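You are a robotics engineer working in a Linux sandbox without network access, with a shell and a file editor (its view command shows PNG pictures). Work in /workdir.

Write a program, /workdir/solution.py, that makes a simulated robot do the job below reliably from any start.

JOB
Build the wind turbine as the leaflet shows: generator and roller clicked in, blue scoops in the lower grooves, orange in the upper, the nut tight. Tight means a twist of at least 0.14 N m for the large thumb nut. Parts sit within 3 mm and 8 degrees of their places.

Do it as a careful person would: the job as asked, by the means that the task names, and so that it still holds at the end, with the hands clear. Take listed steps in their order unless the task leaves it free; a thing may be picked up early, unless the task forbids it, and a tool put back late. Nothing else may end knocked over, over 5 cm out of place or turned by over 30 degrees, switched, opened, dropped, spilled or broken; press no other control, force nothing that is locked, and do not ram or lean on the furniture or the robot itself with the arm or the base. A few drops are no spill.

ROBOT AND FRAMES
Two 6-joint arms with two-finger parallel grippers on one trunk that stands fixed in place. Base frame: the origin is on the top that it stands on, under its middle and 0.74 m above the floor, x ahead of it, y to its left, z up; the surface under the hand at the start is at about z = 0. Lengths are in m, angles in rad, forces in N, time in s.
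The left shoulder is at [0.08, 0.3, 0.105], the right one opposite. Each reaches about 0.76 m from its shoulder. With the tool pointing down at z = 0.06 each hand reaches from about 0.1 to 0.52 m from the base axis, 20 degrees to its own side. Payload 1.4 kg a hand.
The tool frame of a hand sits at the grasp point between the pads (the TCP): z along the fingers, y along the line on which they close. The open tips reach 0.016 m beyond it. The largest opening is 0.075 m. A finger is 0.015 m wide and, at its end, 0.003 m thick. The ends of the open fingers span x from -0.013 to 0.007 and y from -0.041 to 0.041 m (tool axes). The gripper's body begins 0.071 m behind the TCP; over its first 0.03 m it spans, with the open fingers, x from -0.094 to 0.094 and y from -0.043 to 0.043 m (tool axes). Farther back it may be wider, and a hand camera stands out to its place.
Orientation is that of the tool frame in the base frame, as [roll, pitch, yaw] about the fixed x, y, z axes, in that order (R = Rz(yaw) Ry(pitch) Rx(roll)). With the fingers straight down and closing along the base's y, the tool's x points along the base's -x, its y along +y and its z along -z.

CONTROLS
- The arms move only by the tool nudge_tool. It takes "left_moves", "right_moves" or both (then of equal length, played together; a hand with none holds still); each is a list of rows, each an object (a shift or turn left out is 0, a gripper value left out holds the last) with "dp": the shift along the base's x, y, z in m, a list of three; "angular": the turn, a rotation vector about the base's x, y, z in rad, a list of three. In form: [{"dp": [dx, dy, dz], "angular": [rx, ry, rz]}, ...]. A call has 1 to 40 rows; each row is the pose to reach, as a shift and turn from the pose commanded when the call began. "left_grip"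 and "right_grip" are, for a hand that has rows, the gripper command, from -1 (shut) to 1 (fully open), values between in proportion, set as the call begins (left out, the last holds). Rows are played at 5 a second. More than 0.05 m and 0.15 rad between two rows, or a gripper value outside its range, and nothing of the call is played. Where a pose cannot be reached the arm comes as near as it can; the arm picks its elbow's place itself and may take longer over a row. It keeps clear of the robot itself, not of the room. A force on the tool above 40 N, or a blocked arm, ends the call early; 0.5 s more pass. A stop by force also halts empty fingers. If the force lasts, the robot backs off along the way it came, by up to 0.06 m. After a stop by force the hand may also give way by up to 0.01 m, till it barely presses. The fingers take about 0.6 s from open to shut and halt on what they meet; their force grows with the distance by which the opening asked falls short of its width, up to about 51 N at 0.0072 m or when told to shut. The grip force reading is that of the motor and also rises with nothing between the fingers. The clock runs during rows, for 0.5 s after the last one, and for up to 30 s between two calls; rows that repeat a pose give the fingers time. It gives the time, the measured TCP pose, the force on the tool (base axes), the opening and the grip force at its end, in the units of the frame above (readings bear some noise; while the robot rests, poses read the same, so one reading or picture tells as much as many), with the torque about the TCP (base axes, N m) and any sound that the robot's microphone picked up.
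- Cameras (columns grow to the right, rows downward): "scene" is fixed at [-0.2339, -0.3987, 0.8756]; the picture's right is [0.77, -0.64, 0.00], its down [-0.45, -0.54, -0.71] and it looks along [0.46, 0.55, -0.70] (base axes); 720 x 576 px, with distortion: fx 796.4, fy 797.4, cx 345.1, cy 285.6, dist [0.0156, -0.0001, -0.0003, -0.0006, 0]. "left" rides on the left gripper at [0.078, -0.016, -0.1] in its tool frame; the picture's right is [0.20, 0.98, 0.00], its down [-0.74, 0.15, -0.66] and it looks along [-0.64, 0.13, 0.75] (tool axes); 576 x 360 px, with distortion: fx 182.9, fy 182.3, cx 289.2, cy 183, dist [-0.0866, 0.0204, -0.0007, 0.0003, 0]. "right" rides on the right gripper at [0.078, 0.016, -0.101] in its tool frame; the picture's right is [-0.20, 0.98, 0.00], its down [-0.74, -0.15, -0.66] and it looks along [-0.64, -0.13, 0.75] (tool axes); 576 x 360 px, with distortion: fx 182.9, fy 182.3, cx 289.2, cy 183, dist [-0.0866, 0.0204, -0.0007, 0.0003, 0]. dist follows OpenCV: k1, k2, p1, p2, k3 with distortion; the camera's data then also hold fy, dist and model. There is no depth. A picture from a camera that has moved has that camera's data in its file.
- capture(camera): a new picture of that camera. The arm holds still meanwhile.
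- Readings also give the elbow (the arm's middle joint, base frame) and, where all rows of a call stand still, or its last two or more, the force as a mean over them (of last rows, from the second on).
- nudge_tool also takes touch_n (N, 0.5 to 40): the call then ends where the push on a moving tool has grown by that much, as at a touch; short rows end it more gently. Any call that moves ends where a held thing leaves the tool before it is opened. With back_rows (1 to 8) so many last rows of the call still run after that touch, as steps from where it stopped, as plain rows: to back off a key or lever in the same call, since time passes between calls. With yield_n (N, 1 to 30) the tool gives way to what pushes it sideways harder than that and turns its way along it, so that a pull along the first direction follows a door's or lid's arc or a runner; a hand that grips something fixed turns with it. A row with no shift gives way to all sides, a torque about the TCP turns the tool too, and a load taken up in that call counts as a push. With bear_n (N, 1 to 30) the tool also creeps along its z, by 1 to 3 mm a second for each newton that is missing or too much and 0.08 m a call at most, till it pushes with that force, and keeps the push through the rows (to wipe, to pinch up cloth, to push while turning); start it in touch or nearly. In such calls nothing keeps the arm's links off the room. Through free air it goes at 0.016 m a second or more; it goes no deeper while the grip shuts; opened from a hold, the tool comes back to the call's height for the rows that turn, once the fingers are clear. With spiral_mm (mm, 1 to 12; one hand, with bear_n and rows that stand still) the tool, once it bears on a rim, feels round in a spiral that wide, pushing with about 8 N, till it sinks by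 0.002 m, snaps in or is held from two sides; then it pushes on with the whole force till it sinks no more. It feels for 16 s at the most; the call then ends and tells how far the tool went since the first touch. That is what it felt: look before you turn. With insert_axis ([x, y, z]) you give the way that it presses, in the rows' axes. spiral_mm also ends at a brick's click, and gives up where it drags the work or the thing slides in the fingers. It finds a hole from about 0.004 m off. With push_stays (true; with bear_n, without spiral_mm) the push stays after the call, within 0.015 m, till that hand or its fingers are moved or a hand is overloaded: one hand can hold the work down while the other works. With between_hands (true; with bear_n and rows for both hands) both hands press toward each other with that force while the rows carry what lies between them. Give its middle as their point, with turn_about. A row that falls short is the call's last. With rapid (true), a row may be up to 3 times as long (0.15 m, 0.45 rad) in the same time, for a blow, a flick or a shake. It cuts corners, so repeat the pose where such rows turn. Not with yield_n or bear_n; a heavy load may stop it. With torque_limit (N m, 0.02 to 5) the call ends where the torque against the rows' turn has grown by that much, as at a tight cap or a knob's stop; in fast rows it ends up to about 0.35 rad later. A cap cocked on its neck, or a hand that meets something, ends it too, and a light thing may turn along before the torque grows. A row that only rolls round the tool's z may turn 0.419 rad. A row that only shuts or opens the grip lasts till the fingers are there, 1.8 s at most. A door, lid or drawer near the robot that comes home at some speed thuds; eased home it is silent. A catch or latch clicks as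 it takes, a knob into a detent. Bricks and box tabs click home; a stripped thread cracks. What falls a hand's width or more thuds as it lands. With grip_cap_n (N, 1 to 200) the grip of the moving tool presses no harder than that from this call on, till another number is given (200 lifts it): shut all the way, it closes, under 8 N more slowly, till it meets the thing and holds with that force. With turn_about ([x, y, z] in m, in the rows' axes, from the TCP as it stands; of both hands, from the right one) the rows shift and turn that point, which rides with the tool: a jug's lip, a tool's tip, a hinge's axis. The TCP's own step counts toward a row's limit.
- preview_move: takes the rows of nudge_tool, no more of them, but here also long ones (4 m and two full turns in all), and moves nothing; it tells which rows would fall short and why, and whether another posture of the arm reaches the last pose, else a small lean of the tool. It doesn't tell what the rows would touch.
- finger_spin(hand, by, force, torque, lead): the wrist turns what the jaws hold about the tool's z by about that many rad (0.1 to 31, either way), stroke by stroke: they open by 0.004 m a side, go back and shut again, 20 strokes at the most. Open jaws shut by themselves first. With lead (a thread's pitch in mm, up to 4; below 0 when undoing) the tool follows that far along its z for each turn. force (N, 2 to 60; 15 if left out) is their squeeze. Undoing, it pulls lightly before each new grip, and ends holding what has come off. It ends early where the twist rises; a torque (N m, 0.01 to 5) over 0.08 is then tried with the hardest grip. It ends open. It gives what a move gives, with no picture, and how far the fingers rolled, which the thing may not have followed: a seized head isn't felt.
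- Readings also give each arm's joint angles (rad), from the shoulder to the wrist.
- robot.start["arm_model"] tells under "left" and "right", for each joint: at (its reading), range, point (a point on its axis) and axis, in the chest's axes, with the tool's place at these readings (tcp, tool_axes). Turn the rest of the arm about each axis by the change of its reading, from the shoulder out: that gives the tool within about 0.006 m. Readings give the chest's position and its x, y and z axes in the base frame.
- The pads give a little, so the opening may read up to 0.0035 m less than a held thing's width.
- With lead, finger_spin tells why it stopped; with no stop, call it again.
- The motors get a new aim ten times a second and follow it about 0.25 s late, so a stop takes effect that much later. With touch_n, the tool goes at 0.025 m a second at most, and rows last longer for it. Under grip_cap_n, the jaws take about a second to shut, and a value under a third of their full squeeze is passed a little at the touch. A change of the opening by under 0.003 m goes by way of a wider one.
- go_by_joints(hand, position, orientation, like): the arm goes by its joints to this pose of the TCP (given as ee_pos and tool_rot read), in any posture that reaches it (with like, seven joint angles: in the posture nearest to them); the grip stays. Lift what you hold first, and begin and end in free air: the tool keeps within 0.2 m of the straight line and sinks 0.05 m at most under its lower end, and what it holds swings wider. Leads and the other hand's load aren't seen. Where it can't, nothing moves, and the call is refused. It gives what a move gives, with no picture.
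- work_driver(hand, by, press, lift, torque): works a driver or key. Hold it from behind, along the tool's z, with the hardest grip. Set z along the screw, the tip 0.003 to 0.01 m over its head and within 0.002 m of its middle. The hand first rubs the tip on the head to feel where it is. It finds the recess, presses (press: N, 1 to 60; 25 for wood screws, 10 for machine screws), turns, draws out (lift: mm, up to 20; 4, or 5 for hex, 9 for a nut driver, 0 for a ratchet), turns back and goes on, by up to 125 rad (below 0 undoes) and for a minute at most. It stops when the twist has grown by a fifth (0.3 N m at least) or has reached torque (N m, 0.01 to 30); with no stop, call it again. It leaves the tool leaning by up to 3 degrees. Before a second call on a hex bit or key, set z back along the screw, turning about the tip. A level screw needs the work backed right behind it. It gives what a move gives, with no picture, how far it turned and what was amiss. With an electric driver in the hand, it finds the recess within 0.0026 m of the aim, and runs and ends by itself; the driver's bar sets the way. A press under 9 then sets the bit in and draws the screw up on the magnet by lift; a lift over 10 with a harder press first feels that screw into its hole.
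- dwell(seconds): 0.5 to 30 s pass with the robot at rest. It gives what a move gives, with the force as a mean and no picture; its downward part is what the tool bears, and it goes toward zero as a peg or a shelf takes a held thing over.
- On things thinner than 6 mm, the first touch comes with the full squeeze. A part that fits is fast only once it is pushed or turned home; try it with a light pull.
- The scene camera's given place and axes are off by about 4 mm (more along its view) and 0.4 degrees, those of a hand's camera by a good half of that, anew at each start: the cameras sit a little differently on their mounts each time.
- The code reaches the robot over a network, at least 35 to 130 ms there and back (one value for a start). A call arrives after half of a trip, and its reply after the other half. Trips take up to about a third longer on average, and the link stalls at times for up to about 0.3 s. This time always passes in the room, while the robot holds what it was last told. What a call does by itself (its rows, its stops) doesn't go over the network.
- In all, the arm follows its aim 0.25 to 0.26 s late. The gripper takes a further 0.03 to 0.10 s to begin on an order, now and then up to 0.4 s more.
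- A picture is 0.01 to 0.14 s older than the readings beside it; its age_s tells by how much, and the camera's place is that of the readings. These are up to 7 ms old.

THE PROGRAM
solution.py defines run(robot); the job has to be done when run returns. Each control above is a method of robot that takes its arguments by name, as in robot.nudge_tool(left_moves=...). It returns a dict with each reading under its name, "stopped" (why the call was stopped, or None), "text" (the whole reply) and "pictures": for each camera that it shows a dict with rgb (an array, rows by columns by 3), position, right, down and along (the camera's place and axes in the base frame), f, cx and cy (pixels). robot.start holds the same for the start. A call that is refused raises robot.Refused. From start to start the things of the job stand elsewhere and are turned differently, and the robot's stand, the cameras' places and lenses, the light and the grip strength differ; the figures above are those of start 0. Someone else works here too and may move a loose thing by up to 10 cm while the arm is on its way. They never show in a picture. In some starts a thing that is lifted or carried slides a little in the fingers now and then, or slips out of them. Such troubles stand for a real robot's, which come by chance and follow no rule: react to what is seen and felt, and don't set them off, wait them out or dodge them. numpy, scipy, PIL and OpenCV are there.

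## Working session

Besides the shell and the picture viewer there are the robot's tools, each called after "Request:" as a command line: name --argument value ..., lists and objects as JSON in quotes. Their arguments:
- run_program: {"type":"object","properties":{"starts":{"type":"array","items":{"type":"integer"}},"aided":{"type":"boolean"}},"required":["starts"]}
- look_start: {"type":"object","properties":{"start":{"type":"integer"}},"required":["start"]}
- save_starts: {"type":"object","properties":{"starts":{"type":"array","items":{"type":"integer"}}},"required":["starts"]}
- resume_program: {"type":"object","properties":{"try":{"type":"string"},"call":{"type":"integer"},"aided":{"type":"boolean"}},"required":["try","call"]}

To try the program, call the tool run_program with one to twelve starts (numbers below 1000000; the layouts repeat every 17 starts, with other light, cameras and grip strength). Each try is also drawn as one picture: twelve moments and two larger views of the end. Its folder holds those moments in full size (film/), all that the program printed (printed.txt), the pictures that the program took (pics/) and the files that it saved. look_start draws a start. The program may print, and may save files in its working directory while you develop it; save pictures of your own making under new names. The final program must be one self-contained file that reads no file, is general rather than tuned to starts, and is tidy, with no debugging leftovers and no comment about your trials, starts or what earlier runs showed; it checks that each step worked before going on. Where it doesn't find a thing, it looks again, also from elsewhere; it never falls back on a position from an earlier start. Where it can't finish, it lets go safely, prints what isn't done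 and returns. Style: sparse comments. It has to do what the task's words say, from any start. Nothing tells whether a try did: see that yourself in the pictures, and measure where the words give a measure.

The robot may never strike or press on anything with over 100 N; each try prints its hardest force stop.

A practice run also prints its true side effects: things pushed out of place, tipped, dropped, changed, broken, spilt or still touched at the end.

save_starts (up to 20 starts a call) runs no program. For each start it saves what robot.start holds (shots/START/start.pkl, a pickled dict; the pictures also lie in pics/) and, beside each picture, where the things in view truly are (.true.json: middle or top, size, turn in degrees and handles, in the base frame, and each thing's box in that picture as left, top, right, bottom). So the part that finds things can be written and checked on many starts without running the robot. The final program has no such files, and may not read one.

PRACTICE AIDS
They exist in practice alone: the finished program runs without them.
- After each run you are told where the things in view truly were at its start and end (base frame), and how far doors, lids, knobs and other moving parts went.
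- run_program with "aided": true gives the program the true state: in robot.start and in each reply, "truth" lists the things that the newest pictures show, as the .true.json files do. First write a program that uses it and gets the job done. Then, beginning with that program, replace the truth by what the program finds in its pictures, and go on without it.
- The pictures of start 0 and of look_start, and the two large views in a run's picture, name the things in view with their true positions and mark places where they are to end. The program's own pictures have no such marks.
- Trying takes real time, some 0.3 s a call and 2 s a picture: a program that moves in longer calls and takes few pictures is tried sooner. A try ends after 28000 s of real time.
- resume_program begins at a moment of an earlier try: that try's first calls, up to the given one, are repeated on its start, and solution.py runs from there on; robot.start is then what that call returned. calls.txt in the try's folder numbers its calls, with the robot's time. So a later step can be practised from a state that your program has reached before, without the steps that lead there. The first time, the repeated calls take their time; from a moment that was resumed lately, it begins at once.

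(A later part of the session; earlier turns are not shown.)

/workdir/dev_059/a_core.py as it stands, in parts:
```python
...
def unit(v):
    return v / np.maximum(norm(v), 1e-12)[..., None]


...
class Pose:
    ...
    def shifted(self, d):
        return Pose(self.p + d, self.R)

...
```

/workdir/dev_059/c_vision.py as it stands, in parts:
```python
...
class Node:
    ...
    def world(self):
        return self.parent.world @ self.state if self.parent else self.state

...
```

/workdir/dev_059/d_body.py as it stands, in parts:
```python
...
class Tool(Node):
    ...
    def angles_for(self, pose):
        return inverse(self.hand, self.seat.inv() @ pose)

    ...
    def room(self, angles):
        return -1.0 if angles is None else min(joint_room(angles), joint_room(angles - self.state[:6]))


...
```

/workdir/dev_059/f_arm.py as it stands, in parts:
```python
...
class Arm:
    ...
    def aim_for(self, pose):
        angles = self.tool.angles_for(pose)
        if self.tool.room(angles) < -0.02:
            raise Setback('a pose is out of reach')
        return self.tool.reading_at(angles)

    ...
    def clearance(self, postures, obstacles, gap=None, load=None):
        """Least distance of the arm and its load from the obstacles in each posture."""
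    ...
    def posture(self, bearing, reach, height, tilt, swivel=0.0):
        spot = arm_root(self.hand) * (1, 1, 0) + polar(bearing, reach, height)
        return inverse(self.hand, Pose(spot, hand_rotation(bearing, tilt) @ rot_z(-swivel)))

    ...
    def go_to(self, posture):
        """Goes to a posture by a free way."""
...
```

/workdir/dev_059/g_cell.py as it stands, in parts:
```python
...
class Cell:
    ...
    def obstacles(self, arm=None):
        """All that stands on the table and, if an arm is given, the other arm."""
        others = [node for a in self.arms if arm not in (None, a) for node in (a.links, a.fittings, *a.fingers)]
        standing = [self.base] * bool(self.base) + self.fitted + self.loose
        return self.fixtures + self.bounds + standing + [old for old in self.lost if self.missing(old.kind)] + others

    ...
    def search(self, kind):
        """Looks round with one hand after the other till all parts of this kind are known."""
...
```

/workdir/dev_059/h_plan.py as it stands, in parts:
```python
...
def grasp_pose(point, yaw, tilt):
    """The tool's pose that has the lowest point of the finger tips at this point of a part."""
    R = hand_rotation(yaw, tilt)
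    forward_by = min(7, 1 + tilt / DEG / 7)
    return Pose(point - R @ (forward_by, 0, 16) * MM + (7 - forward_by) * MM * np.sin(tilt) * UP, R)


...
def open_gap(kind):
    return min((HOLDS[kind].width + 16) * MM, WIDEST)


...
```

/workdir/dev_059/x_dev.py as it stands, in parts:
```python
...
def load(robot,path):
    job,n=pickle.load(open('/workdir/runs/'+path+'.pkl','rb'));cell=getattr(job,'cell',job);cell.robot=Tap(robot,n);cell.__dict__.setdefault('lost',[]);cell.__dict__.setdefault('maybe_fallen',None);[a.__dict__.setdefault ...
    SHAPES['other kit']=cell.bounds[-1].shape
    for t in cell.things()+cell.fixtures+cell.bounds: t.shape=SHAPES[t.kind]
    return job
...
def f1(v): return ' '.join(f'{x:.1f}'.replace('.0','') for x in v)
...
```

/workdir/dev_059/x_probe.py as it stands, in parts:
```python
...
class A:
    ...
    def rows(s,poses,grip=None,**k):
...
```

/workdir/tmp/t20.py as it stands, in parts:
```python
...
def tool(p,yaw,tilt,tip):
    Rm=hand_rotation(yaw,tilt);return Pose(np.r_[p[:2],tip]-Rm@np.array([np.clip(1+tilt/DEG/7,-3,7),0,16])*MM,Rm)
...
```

Request:
run_program --starts '[170,171,172,173,174,175,176,177,178,179,180,181]' --aided true

```text
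start 170: the program ran to its end; ended at 1321 s after 830 calls; force stops 0; side effects: none; picture: runs/059_start170/film.png
truly, at the start (base frame, m): ball bearing middle [0.45, -0.047, 0.004], turned 93.0 degrees; drive wheel middle [0.209, 0.466, 0.007], turned 172.0 degrees; rotor plate middle [0.353, 0.29, 0.028], turned -89.0 degrees; blue scoop middle [0.123, 0.179, 0.026], turned 180.0 degrees; blue scoop middle [0.508, -0.01, 0.026], turned -128.0 degrees; blue scoop middle [0.228, 0.006, 0.026], turned -135.0 degrees; rotor plate middle [0.48, 0.13, 0.028], turned -90.0 degrees; orange scoop middle [0.196, 0.068, 0.026], turned 14.0 degrees; orange scoop middle [0.222, 0.123, 0.026], turned -55.0 degrees; rotor disc middle [0.428, 0.466, 0.007], turned -172.0 degrees; generator middle [0.313, -0.178, 0.018], turned -62.0 degrees; drive roller middle [0.16, -0.009, 0.006], turned -71.0 degrees; large thumb nut middle [0.438, 0.007, 0.008], turned -77.0 degrees; axle keeper middle [0.395, -0.31, 0.005], turned -90.0 degrees; bumper middle [0.395, -0.255, 0.007], turned -90.0 degrees; solar battery middle [0.471, -0.268, 0.011], turned 90.0 degrees
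truly, at the end (base frame, m): drive wheel middle [0.209, 0.466, 0.007], turned 172.0 degrees; rotor plate middle [0.353, 0.29, 0.028], turned -89.0 degrees; blue scoop middle [0.123, 0.179, 0.026], turned 180.0 degrees; blue scoop middle [0.508, -0.01, 0.026], turned -128.0 degrees; blue scoop middle [0.228, 0.006, 0.026], turned -135.0 degrees; rotor plate middle [0.48, 0.13, 0.028], turned -90.0 degrees; orange scoop middle [0.196, 0.068, 0.026], turned 14.0 degrees; orange scoop middle [0.222, 0.123, 0.026], turned -55.0 degrees; rotor disc middle [0.428, 0.466, 0.007], turned -172.0 degrees; generator middle [0.345, 0.09, 0.034], turned -86.0 degrees; drive roller middle [0.345, 0.09, 0.048], turned -72.0 degrees; wheel axle middle [0.285, -0.36, 0.022], turned -90.0 degrees; buggy chassis middle [0.455, -0.56, 0.028], turned -90.0 degrees; roof panel middle [0.485, -0.738, 0.014], turned -90.0 degrees; axle keeper middle [0.395, -0.37, 0.005], turned -90.0 degrees; wheel axle middle [0.285, -0.28, 0.022], turned -90.0 degrees
misread orange
misread orange
Trying again: no bearing is in sight.
Trying again: no bearing is in sight.
Trying again: no bearing is in sight.
misread orange
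misread orange
Trying again: no bearing is in sight.
Trying again: no bearing is in sight.
Trying again: no bearing is in sight.
Trying again: no bearing is in sight.
Trying again: no bearing is in sight.
STOPPED no bearing is in sight
real 2082 clicks 2
tries gggr

start 171: the program ran to its end; ended at 1595 s after 831 calls; force stops 0; side effects: none; picture: runs/059_start171/film.png
truly, at the start (base frame, m): ball bearing middle [0.272, 0.067, 0.004], turned -53.0 degrees; drive wheel middle [0.157, 0.029, 0.007], turned -38.0 degrees; rotor plate middle [0.414, 0.321, 0.028], turned -73.0 degrees; blue scoop middle [0.185, -0.063, 0.026], turned 15.0 degrees; blue scoop middle [0.37, -0.075, 0.026], turned 123.0 degrees; blue scoop middle [0.264, 0.256, 0.026], turned -3.0 degrees; rotor plate middle [0.457, 0.149, 0.028], turned -160.0 degrees; orange scoop middle [0.273, 0.338, 0.026], turned -44.0 degrees; orange scoop middle [0.212, -0.116, 0.026], turned 49.0 degrees; orange scoop middle [0.442, -0.079, 0.026], turned 136.0 degrees; rotor disc middle [0.208, 0.442, 0.007], turned 156.0 degrees; generator middle [0.132, -0.116, 0.018], turned -60.0 degrees; drive roller middle [0.391, 0.009, 0.006], turned -84.0 degrees; large thumb nut middle [0.453, -0.003, 0.008], turned -56.0 degrees; axle keeper middle [0.395, -0.32, 0.005], turned -90.0 degrees; axle keeper middle [0.395, -0.26, 0.005], turned -90.0 degrees
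truly, at the end (base frame, m): ball bearing middle [0.574, 0.669, 0.011], turned -95.0 degrees; drive wheel middle [0.157, 0.029, 0.007], turned -38.0 degrees; rotor plate middle [0.414, 0.321, 0.028], turned -73.0 degrees; blue scoop middle [0.185, -0.063, 0.026], turned 15.0 degrees; blue scoop middle [0.37, -0.075, 0.026], turned 123.0 degrees; blue scoop middle [0.264, 0.256, 0.026], turned -3.0 degrees; rotor plate middle [0.457, 0.149, 0.028], turned -160.0 degrees; orange scoop middle [0.273, 0.338, 0.026], turned -44.0 degrees; orange scoop middle [0.212, -0.116, 0.026], turned 49.0 degrees; orange scoop middle [0.442, -0.079, 0.026], turned 136.0 degrees; rotor disc middle [0.208, 0.442, 0.007], turned 156.0 degrees; generator middle [0.345, 0.14, 0.034], turned 47.0 degrees; drive roller middle [0.345, 0.14, 0.048], turned -109.0 degrees; large thumb nut middle [0.453, -0.003, 0.008], turned -56.0 degrees; roof panel middle [0.485, -0.688, 0.014], turned -90.0 degrees; buggy chassis middle [0.455, -0.51, 0.028], turned -90.0 degrees
The test drop 119 bearing from 4 -20 214 to 225 465 11 tilt 90
Trying again: no bearing is in sight.
Trying again: no bearing is in sight.
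Trying again: no bearing is in sight.
Trying again: no bearing is in sight.
Trying again: no bearing is in sight.
Trying again: no bearing is in sight.
Trying again: no bearing is in sight.
Trying again: no bearing is in sight.
STOPPED no bearing is in sight
real 2228 clicks 2
tries gr

start 172: the program ran to its end; ended at 1187 s after 854 calls; force stops 0; side effects: none; picture: runs/059_start172/film.png
truly, at the start (base frame, m): ball bearing middle [0.453, 0.048, 0.004], turned -138.0 degrees; drive wheel middle [0.301, 0.447, 0.007], turned 47.0 degrees; rotor plate middle [0.43, 0.562, 0.028], turned 43.0 degrees; blue scoop middle [0.215, 0.33, 0.026], turned -89.0 degrees; blue scoop middle [0.299, 0.136, 0.026], turned -77.0 degrees; blue scoop middle [0.243, 0.107, 0.026], turned 19.0 degrees; rotor plate middle [0.447, 0.313, 0.028], turned 71.0 degrees; orange scoop middle [0.186, 0.186, 0.026], turned -130.0 degrees; orange scoop middle [0.356, 0.008, 0.026], turned 7.0 degrees; orange scoop middle [0.225, -0.073, 0.026], turned -73.0 degrees; rotor disc middle [0.148, 0.512, 0.007], turned -154.0 degrees; generator middle [0.386, 0.423, 0.018], turned 70.0 degrees; drive roller middle [0.235, 0.19, 0.006], turned -129.0 degrees; large thumb nut middle [0.392, 0.088, 0.008], turned -149.0 degrees; axle keeper middle [0.395, -0.22, 0.005], turned -90.0 degrees; buggy chassis middle [0.455, -0.41, 0.028], turned -90.0 degrees
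truly, at the end (base frame, m): rotor plate middle [0.345, 0.275, 0.086], turned 29.0 degrees; blue scoop middle [0.315, 0.282, 0.087], turned 147.0 degrees; blue scoop middle [0.354, 0.244, 0.087], turned -91.0 degrees; rotor plate middle [0.345, 0.275, 0.142], turned 83.0 degrees; orange scoop middle [0.321, 0.254, 0.143], turned -156.0 degrees; orange scoop middle [0.339, 0.305, 0.143], turned 85.0 degrees; orange scoop middle [0.375, 0.264, 0.143], turned -39.0 degrees; rotor disc middle [0.345, 0.275, 0.177], turned 138.0 degrees; generator middle [0.345, 0.24, 0.034], turned 9.0 degrees; large thumb nut middle [0.345, 0.275, 0.192], turned -83.0 degrees; roof panel middle [0.485, -0.588, 0.014], turned -90.0 degrees; buggy chassis middle [0.455, -0.41, 0.028], turned -90.0 degrees
The test drop 78 roller from -93 -76 42 to -92 -71 6 tilt 0
The test drop 142 bearing from 74 -60 190 to 72 -53 4 tilt 0
The test drop 211 wheel from -9 145 99 to -13 147 7 tilt 0
The test drop 366 blue from -24 -153 57 to -100 -134 9 tilt 90
askew 5 2.1
real 1480 clicks 2
tries grbwpbbbpooodn

start 173: the program ran to its end; ended at 1320 s after 798 calls; force stops 0; side effects: none; picture: runs/059_start173/film.png
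truly, at the start (base frame, m): ball bearing middle [0.404, -0.166, 0.004], turned -41.0 degrees; drive wheel middle [0.229, 0.172, 0.007], turned 137.0 degrees; rotor plate middle [0.365, 0.173, 0.028], turned 131.0 degrees; blue scoop middle [0.087, 0.132, 0.026], turned 87.0 degrees; blue scoop middle [0.163, -0.138, 0.026], turned 25.0 degrees; blue scoop middle [0.256, -0.133, 0.026], turned -145.0 degrees; rotor plate middle [0.429, 0.001, 0.028], turned 94.0 degrees; orange scoop middle [0.375, -0.102, 0.026], turned -122.0 degrees; orange scoop middle [0.094, -0.032, 0.026], turned -33.0 degrees; orange scoop middle [0.38, -0.264, 0.026], turned -168.0 degrees; rotor disc middle [0.247, 0.341, 0.007], turned 22.0 degrees; generator middle [0.484, -0.263, 0.018], turned 86.0 degrees; drive roller middle [0.155, -0.065, 0.006], turned 120.0 degrees; large thumb nut middle [0.32, -0.121, 0.008], turned 35.0 degrees; solar battery middle [0.421, -0.368, 0.011], turned 90.0 degrees; bumper middle [0.345, -0.355, 0.007], turned -90.0 degrees
truly, at the end (base frame, m): rotor plate middle [0.295, 0.025, 0.086], turned 149.0 degrees; blue scoop middle [0.276, 0.004, 0.088], turned -67.0 degrees; blue scoop middle [0.316, 0.047, 0.087], turned 30.0 degrees; blue scoop middle [0.264, 0.033, 0.087], turned -33.0 degrees; rotor plate middle [0.429, 0.001, 0.028], turned 94.0 degrees; orange scoop middle [0.375, -0.102, 0.026], turned -122.0 degrees; orange scoop middle [0.094, -0.032, 0.026], turned -33.0 degrees; orange scoop middle [0.38, -0.264, 0.026], turned -168.0 degrees; rotor disc middle [0.247, 0.341, 0.007], turned 22.0 degrees; generator middle [0.295, -0.01, 0.034], turned -167.0 degrees; large thumb nut middle [0.32, -0.121, 0.008], turned 35.0 degrees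; buggy chassis middle [0.405, -0.66, 0.028], turned -90.0 degrees; axle keeper middle [0.345, -0.47, 0.005], turned -90.0 degrees; wheel axle middle [0.235, -0.38, 0.022], turned -90.0 degrees; axle keeper middle [0.345, -0.41, 0.005], turned -90.0 degrees; roof panel middle [0.435, -0.838, 0.014], turned -90.0 degrees
The test drop 161 bearing from -9 -72 241 to -12 -71 20 tilt 0
The test drop 370 blue from -53 -70 89 to -130 -128 9 tilt 90
The test drop 539 blue from -37 -33 86 to -20 -23 88 tilt 26
Trying again: the blue is not where it was.
Trying again: the blue is not where it was.
Trying again: the blue is not where it was.
Trying again: the blue is not where it was.
Trying again: the blue is not where it was.
Trying again: the blue is not where it was.
Trying again: no blue is in sight.
Trying again: the blue is not where it was.
STOPPED the blue is not where it was
real 2093 clicks 2
tries grbbbwpbb

start 174: the program ran to its end; ended at 2560 s after 1292 calls; force stops 0; side effects: none; picture: runs/059_start174/film.png
truly, at the start (base frame, m): ball bearing middle [0.192, -0.059, 0.004], turned 53.0 degrees; drive wheel middle [0.185, 0.156, 0.007], turned 130.0 degrees; rotor plate middle [0.409, 0.326, 0.028], turned -81.0 degrees; blue scoop middle [0.337, -0.17, 0.026], turned -66.0 degrees; blue scoop middle [0.412, -0.088, 0.026], turned -44.0 degrees; blue scoop middle [0.252, -0.058, 0.026], turned -81.0 degrees; rotor plate middle [0.412, 0.022, 0.028], turned 92.0 degrees; orange scoop middle [0.556, -0.204, 0.026], turned -41.0 degrees; orange scoop middle [0.162, 0.019, 0.026], turned -74.0 degrees; orange scoop middle [0.18, -0.229, 0.026], turned 62.0 degrees; rotor disc middle [0.249, 0.373, 0.007], turned -26.0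 degrees; generator middle [0.274, 0.251, 0.018], turned 140.0 degrees; drive roller middle [0.05, -0.064, 0.006], turned 10.0 degrees; large thumb nut middle [0.368, 0.153, 0.008], turned -60.0 degrees; solar battery middle [0.421, -0.318, 0.011], turned 90.0 degrees; bumper middle [0.345, -0.305, 0.007], turned -90.0 degrees
truly, at the end (base frame, m): rotor plate middle [0.295, 0.075, 0.086], turned -93.0 degrees; blue scoop middle [0.318, 0.097, 0.087], turned 27.0 degrees; blue scoop middle [0.265, 0.084, 0.087], turned 147.0 degrees; blue scoop middle [0.303, 0.044, 0.087], turned -93.0 degrees; rotor plate middle [0.217, 0.076, 0.024], turned 88.0 degrees; orange scoop middle [0.556, -0.204, 0.026], turned -41.0 degrees; orange scoop middle [0.162, 0.019, 0.026], turned -74.0 degrees; orange scoop middle [0.18, -0.229, 0.026], turned 62.0 degrees; rotor disc middle [0.249, 0.373, 0.007], turned -26.0 degrees; large thumb nut middle [0.368, 0.153, 0.008], turned -60.0 degrees; buggy chassis middle [0.405, -0.61, 0.028], turned -90.0 degrees; wheel axle middle [0.235, -0.41, 0.022], turned -90.0 degrees; axle keeper middle [0.345, -0.42, 0.005], turned -90.0 degrees; roof panel middle [0.435, -0.788, 0.014], turned -90.0 degrees; wheel axle middle [0.235, -0.33, 0.022], turned -90.0 degrees; axle keeper middle [0.345, -0.36, 0.005], turned -90.0 degrees
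Trying again: no plate is in sight.
misread orange
Trying again: no plate is in sight.
misread orange
Trying again: no plate is in sight.
Trying again: no plate is in sight.
Trying again: no plate is in sight.
misread orange
Trying again: no plate is in sight.
misread orange
Trying again: no plate is in sight.
misread orange
STOPPED no plate is in sight
real 3698 clicks 2
tries ggrbwpbbbbbbbbb

start 175: the program ran to its end; ended at 1997 s after 922 calls; force stops 0; side effects: none; picture: runs/059_start175/film.png
truly, at the start (base frame, m): ball bearing middle [0.409, -0.06, 0.004], turned 112.0 degrees; drive wheel middle [0.34, 0.242, 0.007], turned 34.0 degrees; rotor plate middle [0.475, 0.213, 0.028], turned -90.0 degrees; blue scoop middle [0.191, 0.121, 0.026], turned -56.0 degrees; blue scoop middle [0.285, -0.135, 0.026], turned 180.0 degrees; blue scoop middle [0.293, -0.08, 0.026], turned 140.0 degrees; rotor plate middle [0.46, 0.074, 0.028], turned 36.0 degrees; orange scoop middle [0.143, -0.109, 0.026], turned 52.0 degrees; orange scoop middle [0.236, -0.024, 0.026], turned -28.0 degrees; rotor disc middle [0.383, 0.388, 0.007], turned -58.0 degrees; generator middle [0.257, 0.035, 0.018], turned 121.0 degrees; drive roller middle [0.499, -0.077, 0.006], turned -137.0 degrees; large thumb nut middle [0.368, -0.214, 0.008], turned -47.0 degrees; bumper middle [0.395, -0.305, 0.007], turned -90.0 degrees; axle keeper middle [0.395, -0.36, 0.005], turned -90.0 degrees; solar battery middle [0.471, -0.318, 0.011], turned 90.0 degrees
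truly, at the end (base frame, m): drive wheel middle [0.345, 0.075, 0.051], turned 56.0 degrees; rotor plate middle [0.475, 0.213, 0.028], turned -90.0 degrees; blue scoop middle [0.191, 0.121, 0.026], turned -56.0 degrees; blue scoop middle [0.285, -0.135, 0.026], turned 180.0 degrees; blue scoop middle [0.293, -0.08, 0.026], turned 140.0 degrees; rotor plate middle [0.387, 0.209, 0.024], turned -62.0 degrees; orange scoop middle [0.265, -0.198, 0.026], turned 124.0 degrees; orange scoop middle [0.143, -0.109, 0.026], turned 52.0 degrees; orange scoop middle [0.236, -0.024, 0.026], turned -28.0 degrees; rotor disc middle [0.383, 0.388, 0.007], turned -58.0 degrees; generator middle [0.345, 0.04, 0.034], turned 73.0 degrees; drive roller middle [0.345, 0.04, 0.048], turned -171.0 degrees; large thumb nut middle [0.368, -0.214, 0.008], turned -47.0 degrees; buggy chassis middle [0.455, -0.61, 0.028], turned -90.0 degrees; wheel axle middle [0.285, -0.33, 0.022], turned -90.0 degrees; roof panel middle [0.485, -0.788, 0.014], turned -90.0 degrees
The test drop 255 plate from 1 6 212 to 41 131 24 tilt 129
CHECK FAILED
Trying again: the plate is not in its seat.
Trying again: no plate is in sight.
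Trying again: no plate is in sight.
misread orange
Trying again: no plate is in sight.
Trying again: no plate is in sight.
Trying again: no plate is in sight.
Trying again: no plate is in sight.
Trying again: no plate is in sight.
Trying again: no plate is in sight.
STOPPED no plate is in sight
real 3208 clicks 2
tries grbw

start 176: the program ran to its end; ended at 527 s after 375 calls; force stops 0; side effects: none; picture: runs/059_start176/film.png
truly, at the start (base frame, m): ball bearing middle [0.366, -0.088, 0.004], turned -1.0 degrees; drive wheel middle [0.233, 0.041, 0.007], turned 48.0 degrees; rotor plate middle [0.458, 0.365, 0.028], turned 109.0 degrees; blue scoop middle [0.259, 0.329, 0.026], turned 103.0 degrees; blue scoop middle [0.237, 0.265, 0.026], turned 38.0 degrees; blue scoop middle [0.223, 0.153, 0.026], turned -127.0 degrees; rotor plate middle [0.473, 0.187, 0.028], turned -88.0 degrees; orange scoop middle [0.178, -0.149, 0.026], turned -68.0 degrees; orange scoop middle [0.469, 0.037, 0.026], turned 120.0 degrees; orange scoop middle [0.412, 0.012, 0.026], turned 79.0 degrees; rotor disc middle [0.181, 0.463, 0.007], turned 124.0 degrees; generator middle [0.176, 0.282, 0.018], turned -62.0 degrees; drive roller middle [0.309, 0.252, 0.006], turned -118.0 degrees; large thumb nut middle [0.41, -0.152, 0.008], turned 164.0 degrees; axle keeper middle [0.395, -0.32, 0.005], turned -90.0 degrees; axle keeper middle [0.395, -0.26, 0.005], turned -90.0 degrees
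truly, at the end (base frame, m): rotor plate middle [0.458, 0.365, 0.028], turned 109.0 degrees; blue scoop middle [0.27, 0.307, 0.009], turned -3.0 degrees; blue scoop middle [0.24, 0.265, 0.026], turned 39.0 degrees; blue scoop middle [0.142, 0.09, 0.026], turned -120.0 degrees; rotor plate middle [0.345, 0.175, 0.086], turned -91.0 degrees; orange scoop middle [0.178, -0.149, 0.026], turned -68.0 degrees; orange scoop middle [0.469, 0.037, 0.026], turned 120.0 degrees; orange scoop middle [0.412, 0.012, 0.026], turned 79.0 degrees; rotor disc middle [0.181, 0.463, 0.007], turned 124.0 degrees; generator middle [0.345, 0.14, 0.034], turned -74.0 degrees; large thumb nut middle [0.41, -0.152, 0.008], turned 164.0 degrees; roof panel middle [0.485, -0.688, 0.014], turned -90.0 degrees; buggy chassis middle [0.455, -0.51, 0.028], turned -90.0 degrees; wheel axle middle [0.285, -0.31, 0.022], turned -90.0 degrees; axle keeper middle [0.395, -0.32, 0.005], turned -90.0 degrees
misread generator
Trying again: the generator is not where it was.
The test drop 352 blue from -31 72 97 to -84 131 9 tilt 90
Trying again: there is no room to put down the blue.
Trying again: there is no room to put down the blue.
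Trying again: there is no room to put down the blue.
Trying again: there is no room to put down the blue.
Trying again: there is no room to put down the blue.
Trying again: there is no room to put down the blue.
Trying again: there is no room to put down the blue.
Trying again: there is no room to put down the blue.
STOPPED there is no room to put down the blue
  [373 t515.0] stopped in row 3 (right hand): the force on the tool changed by as much as 
real 603 clicks 2
tries grbwp

start 177: the program ran to its end; ended at 3215 s after 1551 calls; force stops 0; side effects: none; picture: runs/059_start177/film.png
truly, at the start (base frame, m): ball bearing middle [0.21, -0.041, 0.004], turned 156.0 degrees; drive wheel middle [0.215, 0.314, 0.007], turned 29.0 degrees; rotor plate middle [0.202, 0.055, 0.028], turned 88.0 degrees; blue scoop middle [0.461, -0.098, 0.026], turned -180.0 degrees; blue scoop middle [0.145, -0.205, 0.026], turned 165.0 degrees; blue scoop middle [0.414, -0.174, 0.026], turned -62.0 degrees; rotor plate middle [0.446, 0.337, 0.028], turned -70.0 degrees; orange scoop middle [0.306, -0.023, 0.026], turned -118.0 degrees; orange scoop middle [0.26, -0.08, 0.026], turned 162.0 degrees; orange scoop middle [0.399, -0.116, 0.026], turned -112.0 degrees; rotor disc middle [0.23, 0.498, 0.007], turned 46.0 degrees; generator middle [0.403, -0.044, 0.018], turned 19.0 degrees; drive roller middle [0.283, -0.161, 0.006], turned -69.0 degrees; large thumb nut middle [0.429, 0.011, 0.008], turned 53.0 degrees; axle keeper middle [0.395, -0.31, 0.005], turned -90.0 degrees; bumper middle [0.395, -0.255, 0.007], turned -90.0 degrees
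truly, at the end (base frame, m): rotor plate middle [0.345, 0.125, 0.142], turned 91.0 degrees; blue scoop middle [0.315, 0.132, 0.087], turned 151.0 degrees; blue scoop middle [0.355, 0.095, 0.087], turned 88.0 degrees; rotor plate middle [0.345, 0.125, 0.086], turned -89.0 degrees; orange scoop middle [0.324, 0.102, 0.142], turned -148.0 degrees; rotor disc middle [0.345, 0.125, 0.177], turned -37.0 degrees; generator middle [0.345, 0.09, 0.034], turned -13.0 degrees; large thumb nut middle [0.347, 0.08, 0.178], turned 62.0 degrees; buggy chassis middle [0.455, -0.56, 0.028], turned -90.0 degrees; roof panel middle [0.485, -0.738, 0.014], turned -90.0 degrees; wheel axle middle [0.285, -0.28, 0.022], turned -90.0 degrees; axle keeper middle [0.395, -0.31, 0.005], turned -90.0 degrees
Trying again: the blue is not where it was.
The test drop 558 orange from -40 -63 125 to -121 -201 9 tilt 90
The test drop 663 orange from 23 8 148 to 102 101 9 tilt 90
The test drop 884 nut from 0 -34 235 to 1 -47 178 tilt 4
Trying again: no nut is in sight.
Trying again: no nut is in sight.
Trying again: no nut is in sight.
Trying again: no nut is in sight.
Trying again: no nut is in sight.
Trying again: no nut is in sight.
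Trying again: no nut is in sight.
Trying again: no nut is in sight.
STOPPED no nut is in sight
real 4282 clicks 2
tries grbwpbbbpoood

start 178: the program ran to its end; ended at 2210 s after 751 calls; force stops 0; side effects: none; picture: runs/059_start178/film.png
truly, at the start (base frame, m): ball bearing middle [0.466, 0.047, 0.004], turned -176.0 degrees; drive wheel middle [0.2, 0.172, 0.007], turned -72.0 degrees; rotor plate middle [0.427, 0.401, 0.028], turned -154.0 degrees; blue scoop middle [0.202, -0.145, 0.026], turned 13.0 degrees; blue scoop middle [0.173, 0.102, 0.026], turned 101.0 degrees; blue scoop middle [0.262, -0.064, 0.026], turned -81.0 degrees; rotor plate middle [0.479, 0.254, 0.028], turned -89.0 degrees; orange scoop middle [0.274, 0.225, 0.026], turned 162.0 degrees; orange scoop middle [0.279, 0.051, 0.026], turned -86.0 degrees; orange scoop middle [0.553, -0.094, 0.026], turned 75.0 degrees; rotor disc middle [0.26, 0.584, 0.007], turned 95.0 degrees; generator middle [0.219, 0.271, 0.018], turned -64.0 degrees; drive roller middle [0.434, -0.032, 0.006], turned 81.0 degrees; large thumb nut middle [0.373, 0.057, 0.008], turned -9.0 degrees; axle keeper middle [0.395, -0.27, 0.005], turned -90.0 degrees; axle keeper middle [0.395, -0.21, 0.005], turned -90.0 degrees
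truly, at the end (base frame, m): ball bearing middle [0.466, 0.047, 0.004], turned -176.0 degrees; drive wheel middle [0.128, 0.118, 0.007], turned 15.0 degrees; rotor plate middle [0.427, 0.401, 0.028], turned -154.0 degrees; blue scoop middle [0.202, -0.145, 0.026], turned 13.0 degrees; blue scoop middle [0.174, 0.1, 0.026], turned 95.0 degrees; blue scoop middle [0.262, -0.064, 0.026], turned -81.0 degrees; rotor plate middle [0.479, 0.254, 0.028], turned -89.0 degrees; orange scoop middle [0.259, 0.294, 0.009], turned -163.0 degrees; orange scoop middle [0.279, 0.051, 0.026], turned -86.0 degrees; orange scoop middle [0.553, -0.094, 0.026], turned 75.0 degrees; rotor disc middle [0.26, 0.584, 0.007], turned 95.0 degrees; generator middle [0.044, 0.318, 0.014], turned -27.0 degrees; drive roller middle [0.434, -0.032, 0.006], turned 81.0 degrees; large thumb nut middle [0.373, 0.057, 0.008], turned -9.0 degrees; roof panel middle [0.485, -0.638, 0.014], turned -90.0 degrees; buggy chassis middle [0.455, -0.46, 0.028], turned -90.0 degrees
The test drop 39 generator from -53 -27 241 to -303 90 14 tilt 90
Trying again: no generator is in sight.
Trying again: no generator is in sight.
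Trying again: no generator is in sight.
Trying again: no generator is in sight.
Trying again: no generator is in sight.
Trying again: no generator is in sight.
Trying again: no generator is in sight.
Trying again: no generator is in sight.
STOPPED no generator is in sight
real 3392 clicks 0
tries

start 179: the program ran to its end; ended at 1435 s after 1024 calls; force stops 0; side effects: none; picture: runs/059_start179/film.png
truly, at the start (base frame, m): ball bearing middle [0.045, -0.144, 0.004], turned -17.0 degrees; drive wheel middle [0.301, 0.207, 0.007], turned 81.0 degrees; rotor plate middle [0.201, -0.018, 0.028], turned -133.0 degrees; blue scoop middle [0.184, -0.154, 0.026], turned -151.0 degrees; blue scoop middle [0.43, 0.15, 0.026], turned 175.0 degrees; blue scoop middle [0.371, -0.174, 0.026], turned -178.0 degrees; rotor plate middle [0.471, 0.041, 0.028], turned -95.0 degrees; orange scoop middle [0.255, -0.19, 0.026], turned -43.0 degrees; orange scoop middle [0.431, -0.159, 0.026], turned -163.0 degrees; orange scoop middle [0.324, -0.267, 0.026], turned 76.0 degrees; rotor disc middle [0.462, 0.359, 0.007], turned 175.0 degrees; generator middle [0.203, 0.192, 0.018], turned -117.0 degrees; drive roller middle [0.447, -0.216, 0.006], turned 164.0 degrees; large thumb nut middle [0.355, -0.078, 0.008], turned 43.0 degrees; bumper middle [0.395, -0.305, 0.007], turned -90.0 degrees; axle keeper middle [0.395, -0.36, 0.005], turned -90.0 degrees
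truly, at the end (base frame, m): rotor plate middle [0.345, 0.075, 0.086], turned -91.0 degrees; blue scoop middle [0.354, 0.045, 0.087], turned -89.0 degrees; blue scoop middle [0.315, 0.082, 0.087], turned 149.0 degrees; rotor plate middle [0.345, 0.075, 0.142], turned -152.0 degrees; orange scoop middle [0.323, 0.053, 0.143], turned -153.0 degrees; orange scoop middle [0.338, 0.105, 0.143], turned 88.0 degrees; rotor disc middle [0.345, 0.075, 0.177], turned -151.0 degrees; generator middle [0.345, 0.04, 0.034], turned -153.0 degrees; large thumb nut middle [0.345, 0.075, 0.192], turned 88.0 degrees; wheel axle middle [0.285, -0.41, 0.022], turned -90.0 degrees; buggy chassis middle [0.455, -0.61, 0.028], turned -90.0 degrees; wheel axle middle [0.285, -0.33, 0.022], turned -90.0 degrees; roof panel middle [0.485, -0.788, 0.014], turned -90.0 degrees; twin cell holder middle [0.49, -0.41, 0.009], turned -90.0 degrees; bumper middle [0.395, -0.305, 0.007], turned -90.0 degrees
The test drop 88 roller from -5 -226 77 to -7 -221 6 tilt 0
The test drop 227 wheel from -25 97 81 to -37 102 7 tilt 0
Trying again: the plate is not where it was.
The test drop 544 plate from 79 -101 104 to 81 -98 37 tilt 11
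The test drop 831 disc from -5 20 217 to 71 64 18 tilt 12
real 1825 clicks 2
tries grbwpbbbpooodn

start 180: the program ran to its end; ended at 291 s after 235 calls; force stops 0; side effects: none; picture: runs/059_start180/film.png
truly, at the start (base frame, m): ball bearing middle [0.043, 0.074, 0.004], turned 162.0 degrees; drive wheel middle [0.216, 0.35, 0.007], turned -20.0 degrees; rotor plate middle [0.359, 0.274, 0.028], turned -18.0 degrees; blue scoop middle [0.419, -0.044, 0.026], turned 16.0 degrees; blue scoop middle [0.264, -0.007, 0.026], turned 111.0 degrees; blue scoop middle [0.305, -0.087, 0.026], turned -70.0 degrees; rotor plate middle [0.154, 0.062, 0.028], turned 143.0 degrees; orange scoop middle [0.391, -0.167, 0.026], turned 158.0 degrees; orange scoop middle [0.203, 0.191, 0.026], turned -178.0 degrees; orange scoop middle [0.276, -0.168, 0.026], turned -106.0 degrees; rotor disc middle [0.337, 0.47, 0.007], turned 152.0 degrees; generator middle [0.254, -0.097, 0.018], turned -101.0 degrees; drive roller middle [0.453, -0.089, 0.006], turned -58.0 degrees; large thumb nut middle [0.398, 0.117, 0.008], turned 33.0 degrees; solar battery middle [0.421, -0.268, 0.011], turned 90.0 degrees; axle keeper middle [0.345, -0.31, 0.005], turned -90.0 degrees
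truly, at the end (base frame, m): ball bearing middle [0.043, 0.074, 0.004], turned 162.0 degrees; drive wheel middle [0.216, 0.35, 0.007], turned -20.0 degrees; rotor plate middle [0.359, 0.274, 0.028], turned -18.0 degrees; blue scoop middle [0.419, -0.044, 0.026], turned 16.0 degrees; blue scoop middle [0.264, -0.007, 0.026], turned 111.0 degrees; blue scoop middle [0.305, -0.087, 0.026], turned -70.0 degrees; rotor plate middle [0.154, 0.062, 0.028], turned 143.0 degrees; orange scoop middle [0.391, -0.167, 0.026], turned 158.0 degrees; orange scoop middle [0.203, 0.191, 0.026], turned -178.0 degrees; orange scoop middle [0.276, -0.168, 0.026], turned -106.0 degrees; rotor disc middle [0.337, 0.47, 0.007], turned 152.0 degrees; generator middle [0.295, 0.09, 0.034], turned 106.0 degrees; drive roller middle [0.295, 0.09, 0.048], turned -59.0 degrees; large thumb nut middle [0.398, 0.117, 0.008], turned 33.0 degrees; buggy chassis middle [0.405, -0.56, 0.028], turned -90.0 degrees; roof panel middle [0.435, -0.738, 0.014], turned -90.0 degrees
Trying again: the bearing is too near the robot for this grasp.
  [205 t246.8] left hand out of reach, approached as far as the arm can: row 4 (row 4: the
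Trying again: the bearing is too near the robot for this grasp.
  [210 t253.1] left hand out of reach, approached as far as the arm can: row 4 (row 4: the
Trying again: the bearing is too near the robot for this grasp.
  [215 t260.0] left hand out of reach, approached as far as the arm can: row 4 (row 4: the
Trying again: the bearing is too near the robot for this grasp.
  [220 t266.5] left hand out of reach, approached as far as the arm can: row 4 (row 4: the
Trying again: the bearing is too near the robot for this grasp.
  [225 t272.5] left hand out of reach, approached as far as the arm can: row 4 (row 4: the
Trying again: the bearing is too near the robot for this grasp.
  [230 t279.8] left hand out of reach, approached as far as the arm can: row 4 (row 4: the
STOPPED the bearing is too near the robot for this grasp
real 389 clicks 2
tries gr

start 181: the program ran to its end; ended at 627 s after 448 calls; force stops 0; side effects: none; picture: runs/059_start181/film.png
truly, at the start (base frame, m): ball bearing middle [0.168, -0.128, 0.004], turned -171.0 degrees; drive wheel middle [0.468, 0.233, 0.007], turned -30.0 degrees; rotor plate middle [0.292, 0.331, 0.028], turned -81.0 degrees; blue scoop middle [0.433, -0.004, 0.026], turned 94.0 degrees; blue scoop middle [0.274, 0.179, 0.026], turned 147.0 degrees; blue scoop middle [0.22, -0.049, 0.026], turned -76.0 degrees; rotor plate middle [0.449, 0.122, 0.028], turned 4.0 degrees; orange scoop middle [0.299, -0.016, 0.026], turned 34.0 degrees; orange scoop middle [0.391, 0.237, 0.026], turned -16.0 degrees; orange scoop middle [0.37, -0.146, 0.026], turned 36.0 degrees; rotor disc middle [0.388, 0.508, 0.007], turned -139.0 degrees; generator middle [0.322, 0.043, 0.018], turned 35.0 degrees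; drive roller middle [0.246, 0.063, 0.006], turned 169.0 degrees; large thumb nut middle [0.21, 0.234, 0.008], turned 124.0 degrees; axle keeper middle [0.395, -0.32, 0.005], turned -90.0 degrees; axle keeper middle [0.395, -0.26, 0.005], turned -90.0 degrees
truly, at the end (base frame, m): rotor plate middle [0.292, 0.331, 0.028], turned -81.0 degrees; blue scoop middle [0.433, -0.004, 0.026], turned 94.0 degrees; blue scoop middle [0.281, 0.182, 0.017], turned -34.0 degrees; blue scoop middle [0.22, -0.049, 0.026], turned -76.0 degrees; rotor plate middle [0.345, 0.175, 0.086], turned 32.0 degrees; orange scoop middle [0.299, -0.016, 0.026], turned 34.0 degrees; orange scoop middle [0.391, 0.237, 0.026], turned -16.0 degrees; orange scoop middle [0.37, -0.146, 0.026], turned 36.0 degrees; rotor disc middle [0.388, 0.508, 0.007], turned -139.0 degrees; generator middle [0.345, 0.14, 0.034], turned 95.0 degrees; large thumb nut middle [0.205, 0.093, 0.008], turned 117.0 degrees; roof panel middle [0.485, -0.688, 0.014], turned -90.0 degrees; panel rest middle [0.485, -0.688, 0.006], turned -90.0 degrees; buggy chassis middle [0.455, -0.51, 0.028], turned -90.0 degrees; wheel axle middle [0.285, -0.31, 0.022], turned -90.0 degrees; axle keeper middle [0.395, -0.32, 0.005], turned -90.0 degrees
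The test drop 312 plate from 139 -61 54
The test drop 384 blue from -36 12 104
CHECK FAILED
Trying again: the blue is not in its seat.
Trying again: there is no way to grasp the blue.
Trying again: there is no way to grasp the blue.
Trying again: there is no way to grasp the blue.
Trying again: there is no way to grasp the blue.
Trying again: there is no way to grasp the blue.
Trying again: there is no way to grasp the blue.
Trying again: there is no way to grasp the blue.
Trying again: there is no way to grasp the blue.
STOPPED there is no way to grasp the blue
real 908 clicks 2
tries grbwp
```

```bash
cd /workdir; grep -v sink runs/059_start180/v.txt | cut -c1-330 | sed -n '/SAVED s2/,$p' | head -24; for r in runs/0[345]*; do n=${r##*start}; if [ $((n%17)) = 10 ] && [ -f $r/v.txt ]; then echo $r; grep -h 'plan bearing\|too near' $r/v.txt; fi; done
```

```text
SAVED s2 at call 184 t216.3
plan bearing 3.2 left [40. 72.] tilt 40 arc -24 spot None
  [185 t223.8] left hand out of reach, approached as far as the arm can: row 29 (row 29: the arm would meet the robot's body; short by 0.008 m and 0.0 rad)
  [189 t225.2] left hand would fall short: row 1 (row 1: the arm would meet the robot's body; short by 0.025 m and 0.017 rad; no clear posture reaches the last pose from here; it does with the tool turned by [0.209, 0.07, -0.14] rad about the base axes)
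Trying again: the bearing is too near the robot for this grasp.
plan bearing 5.5 left [41. 72.] tilt 45 arc -48 spot None
  [190 t229.1] left hand out of reach, approached as far as the arm can: row 4 (row 4: the arm would meet the robot's body; short by 0.002 m and 0.07 rad)
  [194 t230.2] left hand would fall short: row 1 (row 1: the arm would meet the robot's body; short by 0.026 m and 0.419 rad; another posture of the arm reaches the last pose)
Trying again: the bearing is too near the robot for this grasp.
plan bearing 8.9 left [41. 72.] tilt 40 arc -12 spot None
  [195 t235.1] left hand out of reach, approached as far as the arm can: row 4 (row 4: the arm would meet the robot's body; short by 0.002 m and 0.052 rad)
  [199 t236.3] left hand would fall short: row 1 (row 1: the arm would meet the robot's body; short by 0.024 m and 0.209 rad; no clear posture reaches the last pose from here; it does with the tool turned by [0.262, -0.035, -0.017] rad about the base axes)
Trying again: the bearing is too near the robot for this grasp.
plan bearing 11.0 left [41. 72.] tilt 45 arc -48 spot None
  [200 t241.0] left hand out of reach, approached as far as the arm can: row 4 (row 4: the arm would meet the robot's body; short by 0.003 m and 0.07 rad)
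  [204 t242.1] left hand would fall short: row 1 (row 1: the arm would meet the robot's body; short by 0.025 m and 0.419 rad; another posture of the arm reaches the last pose)
Trying again: the bearing is too near the robot for this grasp.
plan bearing 14.8 left [41. 71.] tilt 40 arc -12 spot None
  [205 t246.8] left hand out of reach, approached as far as the arm can: row 4 (row 4: the arm would meet the robot's body; short by 0.001 m and 0.052 rad)
  [209 t247.9] left hand would fall short: row 1 (row 1: the arm would meet the robot's body; short by 0.024 m and 0.209 rad; no clear posture reaches the last pose from here; it does with the tool turned by [0.262, -0.035, -0.017] rad about the base axes)
Trying again: the bearing is too near the robot for this grasp.
plan bearing 16.8 left [41. 71.] tilt 45 arc -48 spot None
  [210 t253.1] left hand out of reach, approached as far as the arm can: row 4 (row 4: the arm would meet the robot's body; short by 0.003 m and 0.052 rad)
  [214 t254.3] left hand would fall short: row 1 (row 1: the arm would meet the robot's body; short by 0.025 m and 0.419 rad; another posture of the arm reaches the last pose)
runs/036_start10
runs/037_start10
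plan bearing 3.2 left [40. 72.] tilt 40 arc -24 spot None
plan bearing 3.2 left [40. 72.] tilt 40 arc -24 spot None
plan bearing 3.2 left [40. 72.] tilt 40 arc -24 spot None
plan bearing 3.2 left [40. 72.] tilt 40 arc -24 spot None
plan bearing 3.2 left [40. 72.] tilt 40 arc -24 spot None
plan bearing 3.2 left [40. 72.] tilt 40 arc -24 spot None
runs/044_start129
plan bearing 3.1 left [37. 75.] tilt 35 arc -24 spot None
Trying again: the bearing is too near the robot for this grasp.
plan bearing 6.0 left [37. 73.] tilt 45 arc -48 spot None
plan bearing 7.6 left [37. 74.] tilt 40 arc -12 spot None
Trying again: the bearing is too near the robot for this grasp.
plan bearing 10.7 left [37. 75.] tilt 45 arc -48 spot None
runs/050_start146
plan bearing 2.5 left [44. 73.] tilt 45 arc -48 spot None
runs/052_start163
plan bearing 2.3 left [45. 74.] tilt 45 arc -48 spot None
runs/059_start180
plan bearing 3.2 left [40. 72.] tilt 40 arc -24 spot None
Trying again: the bearing is too near the robot for this grasp.
plan bearing 5.5 left [41. 72.] tilt 45 arc -48 spot None
Trying again: the bearing is too near the robot for this grasp.
plan bearing 8.9 left [41. 72.] tilt 40 arc -12 spot None
Trying again: the bearing is too near the robot for this grasp.
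plan bearing 11.0 left [41. 72.] tilt 45 arc -48 spot None
Trying again: the bearing is too near the robot for this grasp.
plan bearing 14.8 left [41. 71.] tilt 40 arc -12 spot None
Trying again: the bearing is too near the robot for this grasp.
plan bearing 16.8 left [41. 71.] tilt 45 arc -48 spot None
Trying again: the bearing is too near the robot for this grasp.
plan bearing 20.1 left [41. 72.] tilt 40 arc -12 spot None
Trying again: the bearing is too near the robot for this grasp.
plan bearing 22.2 left [41. 72.] tilt 45 arc -48 spot None
Trying again: the bearing is too near the robot for this grasp.
plan bearing 25.6 left [41. 72.] tilt 40 arc -12 spot None
Trying again: the bearing is too near the robot for this grasp.
plan bearing 27.8 left [41. 72.] tilt 45 arc -48 spot None
STOPPED the bearing is too near the robot for this grasp
```

```bash
cd /workdir && cat > solution.py <<'E'
import sys
sys.path.insert(0, '/workdir/dev')
from x_dev import *
import re
def run(robot):
    cell=load(robot,'059_start180/state_s2');cell.robot=robot
    arm=cell.arms[0];part=next(p for p in cell.loose if p.kind=='bearing')
    P=part.world.p;print(P,arm.tool.state[:6].round(3),arm.tool.state[18:].round(4))
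    out=[]
    for tilt in (45,35,25,10,0):
        line=[]
        for yaw in range(-200,30,20):
            T=grasp_pose(P+MM*UP,yaw*DEG,tilt*DEG);q=arm.tool.angles_for(T)
            if arm.tool.room(q)<.02: line.append('  .  ');continue
            aim=arm.aim_for(T);far=aim.shifted(.06*unit(P))
            txt=robot.preview_move(**arm.rows([Pose((.25,.12,.1),far.R),far,aim]))['text']
            m=re.search(r'row 3: ([^;]*); short by ([\d.]+) m and ([\d.]+)',txt)
            free=arm.clearance([q],[o for o in cell.obstacles() if o is not part],open_gap('bearing'))[0]
            line.append(f'{free*1e3:3.0f}/'+('ok' if not m else f'{float(m[2])*1e3:.0f}'+('' if 'body' in m[1] else '?')))
        print(tilt,*line,'| aim-T',f1((aim.p-T.p)*1e3))
E
```

```text
(no output)
```

Request:
resume_program --try "059_start180" --call 184

```text
start 180: the program ran to its end; ended at 219 s after 53 calls; force stops 0; side effects: none; picture: runs/060_start180/film.png
truly, at the start (base frame, m): ball bearing middle [0.043, 0.074, 0.004], turned 162.0 degrees; drive wheel middle [0.216, 0.35, 0.007], turned -20.0 degrees; rotor plate middle [0.359, 0.274, 0.028], turned -18.0 degrees; blue scoop middle [0.419, -0.044, 0.026], turned 16.0 degrees; blue scoop middle [0.264, -0.007, 0.026], turned 111.0 degrees; blue scoop middle [0.305, -0.087, 0.026], turned -70.0 degrees; rotor plate middle [0.154, 0.062, 0.028], turned 143.0 degrees; orange scoop middle [0.391, -0.167, 0.026], turned 158.0 degrees; orange scoop middle [0.203, 0.191, 0.026], turned -178.0 degrees; orange scoop middle [0.276, -0.168, 0.026], turned -106.0 degrees; rotor disc middle [0.337, 0.47, 0.007], turned 152.0 degrees; generator middle [0.254, -0.097, 0.018], turned -101.0 degrees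; drive roller middle [0.453, -0.089, 0.006], turned -58.0 degrees; large thumb nut middle [0.398, 0.117, 0.008], turned 33.0 degrees; solar battery middle [0.421, -0.268, 0.011], turned 90.0 degrees; axle keeper middle [0.345, -0.31, 0.005], turned -90.0 degrees
truly, at the end (base frame, m): ball bearing middle [0.043, 0.074, 0.004], turned 162.0 degrees; drive wheel middle [0.216, 0.35, 0.007], turned -20.0 degrees; rotor plate middle [0.359, 0.274, 0.028], turned -18.0 degrees; blue scoop middle [0.419, -0.044, 0.026], turned 16.0 degrees; blue scoop middle [0.264, -0.007, 0.026], turned 111.0 degrees; blue scoop middle [0.305, -0.087, 0.026], turned -70.0 degrees; rotor plate middle [0.154, 0.062, 0.028], turned 143.0 degrees; orange scoop middle [0.391, -0.167, 0.026], turned 158.0 degrees; orange scoop middle [0.203, 0.191, 0.026], turned -178.0 degrees; orange scoop middle [0.276, -0.168, 0.026], turned -106.0 degrees; rotor disc middle [0.337, 0.47, 0.007], turned 152.0 degrees; generator middle [0.295, 0.09, 0.034], turned 106.0 degrees; drive roller middle [0.295, 0.09, 0.048], turned -59.0 degrees; large thumb nut middle [0.398, 0.117, 0.008], turned 33.0 degrees; turbine leaflet middle [0.59, 0.127, 0.133], turned -90.0 degrees; buggy chassis middle [0.405, -0.56, 0.028], turned -90.0 degrees
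[0.04 0.07 0.  ] [ 0.    0.01 -0.01  0.   -0.02 -0.07] [-0.   -0.01 -0.   -0.   -0.02 -0.  ]
45   .    -6/ok  -3/ok   3/ok  -7/ok  -7/ok  -3/ok  -6/ok  -8/ok -14/ok   .     .   | aim-T 3.9 6.6 4.8
35   .    -9/ok  -5/ok   1/ok   9/56   1/ok  -5/ok  -9/ok  -9/ok -30/15   .     .   | aim-T 3.8 4.9 4
25  -9/ok -11/ok -11/ok  -5/ok   3/58  -9/ok  -8/ok -11/ok -12/ok -27/15 -37/25   .   | aim-T 4.9 3.9 3.5
10 -13/ok -15/ok -22/19 -26/30 -22/25 -29/ok -15/ok -13/ok -11/ok -10/ok  -9/ok  -6/ok | aim-T 5.6 3.8 2.3
0 -33/ok -48/ok -52/44 -42/42 -39/40 -40/45 -21/25 -15/ok -11/ok -10/ok  -7/ok -18/7 | aim-T 5 3.8 1.6
```

```bash
cd /workdir && cat > solution.py <<'E'
import sys
sys.path.insert(0, '/workdir/dev')
from x_dev import *
import re
def run(robot):
    cell=load(robot,'059_start180/state_s2');cell.robot=robot
    arm=cell.arms[0];part=next(p for p in cell.loose if p.kind=='bearing')
    arm.go_to(arm.posture(-1.2,.22,.14,.3))
    P=part.world.p
    out=[]
    for tilt in (45,35,25,10,0):
        for yaw in range(-200,30,20):
            T=grasp_pose(P+MM*UP,yaw*DEG,tilt*DEG);q=arm.tool.angles_for(T)
            if arm.tool.room(q)<.02: continue
            aim=arm.aim_for(T);far=aim.shifted((.07,0,0.0))
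            txt=robot.preview_move(**arm.rows([far,aim]))['text']
            out.append((tilt,yaw,aim,txt))
    pickle.dump(out,open('probe.pkl','wb'))
E
```

```text
(no output)
```

Request:
resume_program --try "059_start180" --call 184

```text
start 180: the program ran to its end; ended at 223 s after 54 calls; force stops 0; side effects: none; picture: runs/061_start180/film.png
truly, at the start (base frame, m): ball bearing middle [0.043, 0.074, 0.004], turned 162.0 degrees; drive wheel middle [0.216, 0.35, 0.007], turned -20.0 degrees; rotor plate middle [0.359, 0.274, 0.028], turned -18.0 degrees; blue scoop middle [0.419, -0.044, 0.026], turned 16.0 degrees; blue scoop middle [0.264, -0.007, 0.026], turned 111.0 degrees; blue scoop middle [0.305, -0.087, 0.026], turned -70.0 degrees; rotor plate middle [0.154, 0.062, 0.028], turned 143.0 degrees; orange scoop middle [0.391, -0.167, 0.026], turned 158.0 degrees; orange scoop middle [0.203, 0.191, 0.026], turned -178.0 degrees; orange scoop middle [0.276, -0.168, 0.026], turned -106.0 degrees; rotor disc middle [0.337, 0.47, 0.007], turned 152.0 degrees; generator middle [0.254, -0.097, 0.018], turned -101.0 degrees; drive roller middle [0.453, -0.089, 0.006], turned -58.0 degrees; large thumb nut middle [0.398, 0.117, 0.008], turned 33.0 degrees; solar battery middle [0.421, -0.268, 0.011], turned 90.0 degrees; axle keeper middle [0.345, -0.31, 0.005], turned -90.0 degrees
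truly, at the end (base frame, m): ball bearing middle [0.043, 0.074, 0.004], turned 162.0 degrees; drive wheel middle [0.216, 0.35, 0.007], turned -20.0 degrees; rotor plate middle [0.359, 0.274, 0.028], turned -18.0 degrees; blue scoop middle [0.419, -0.044, 0.026], turned 16.0 degrees; blue scoop middle [0.264, -0.007, 0.026], turned 111.0 degrees; blue scoop middle [0.305, -0.087, 0.026], turned -70.0 degrees; rotor plate middle [0.154, 0.062, 0.028], turned 143.0 degrees; orange scoop middle [0.391, -0.167, 0.026], turned 158.0 degrees; orange scoop middle [0.276, -0.168, 0.026], turned -106.0 degrees; rotor disc middle [0.337, 0.47, 0.007], turned 152.0 degrees; generator middle [0.295, 0.09, 0.034], turned 106.0 degrees; drive roller middle [0.295, 0.09, 0.048], turned -59.0 degrees; large thumb nut middle [0.398, 0.117, 0.008], turned 33.0 degrees; buggy chassis middle [0.405, -0.56, 0.028], turned -90.0 degrees; roof panel middle [0.435, -0.738, 0.014], turned -90.0 degrees; wheel axle middle [0.235, -0.36, 0.022], turned -90.0 degrees
```

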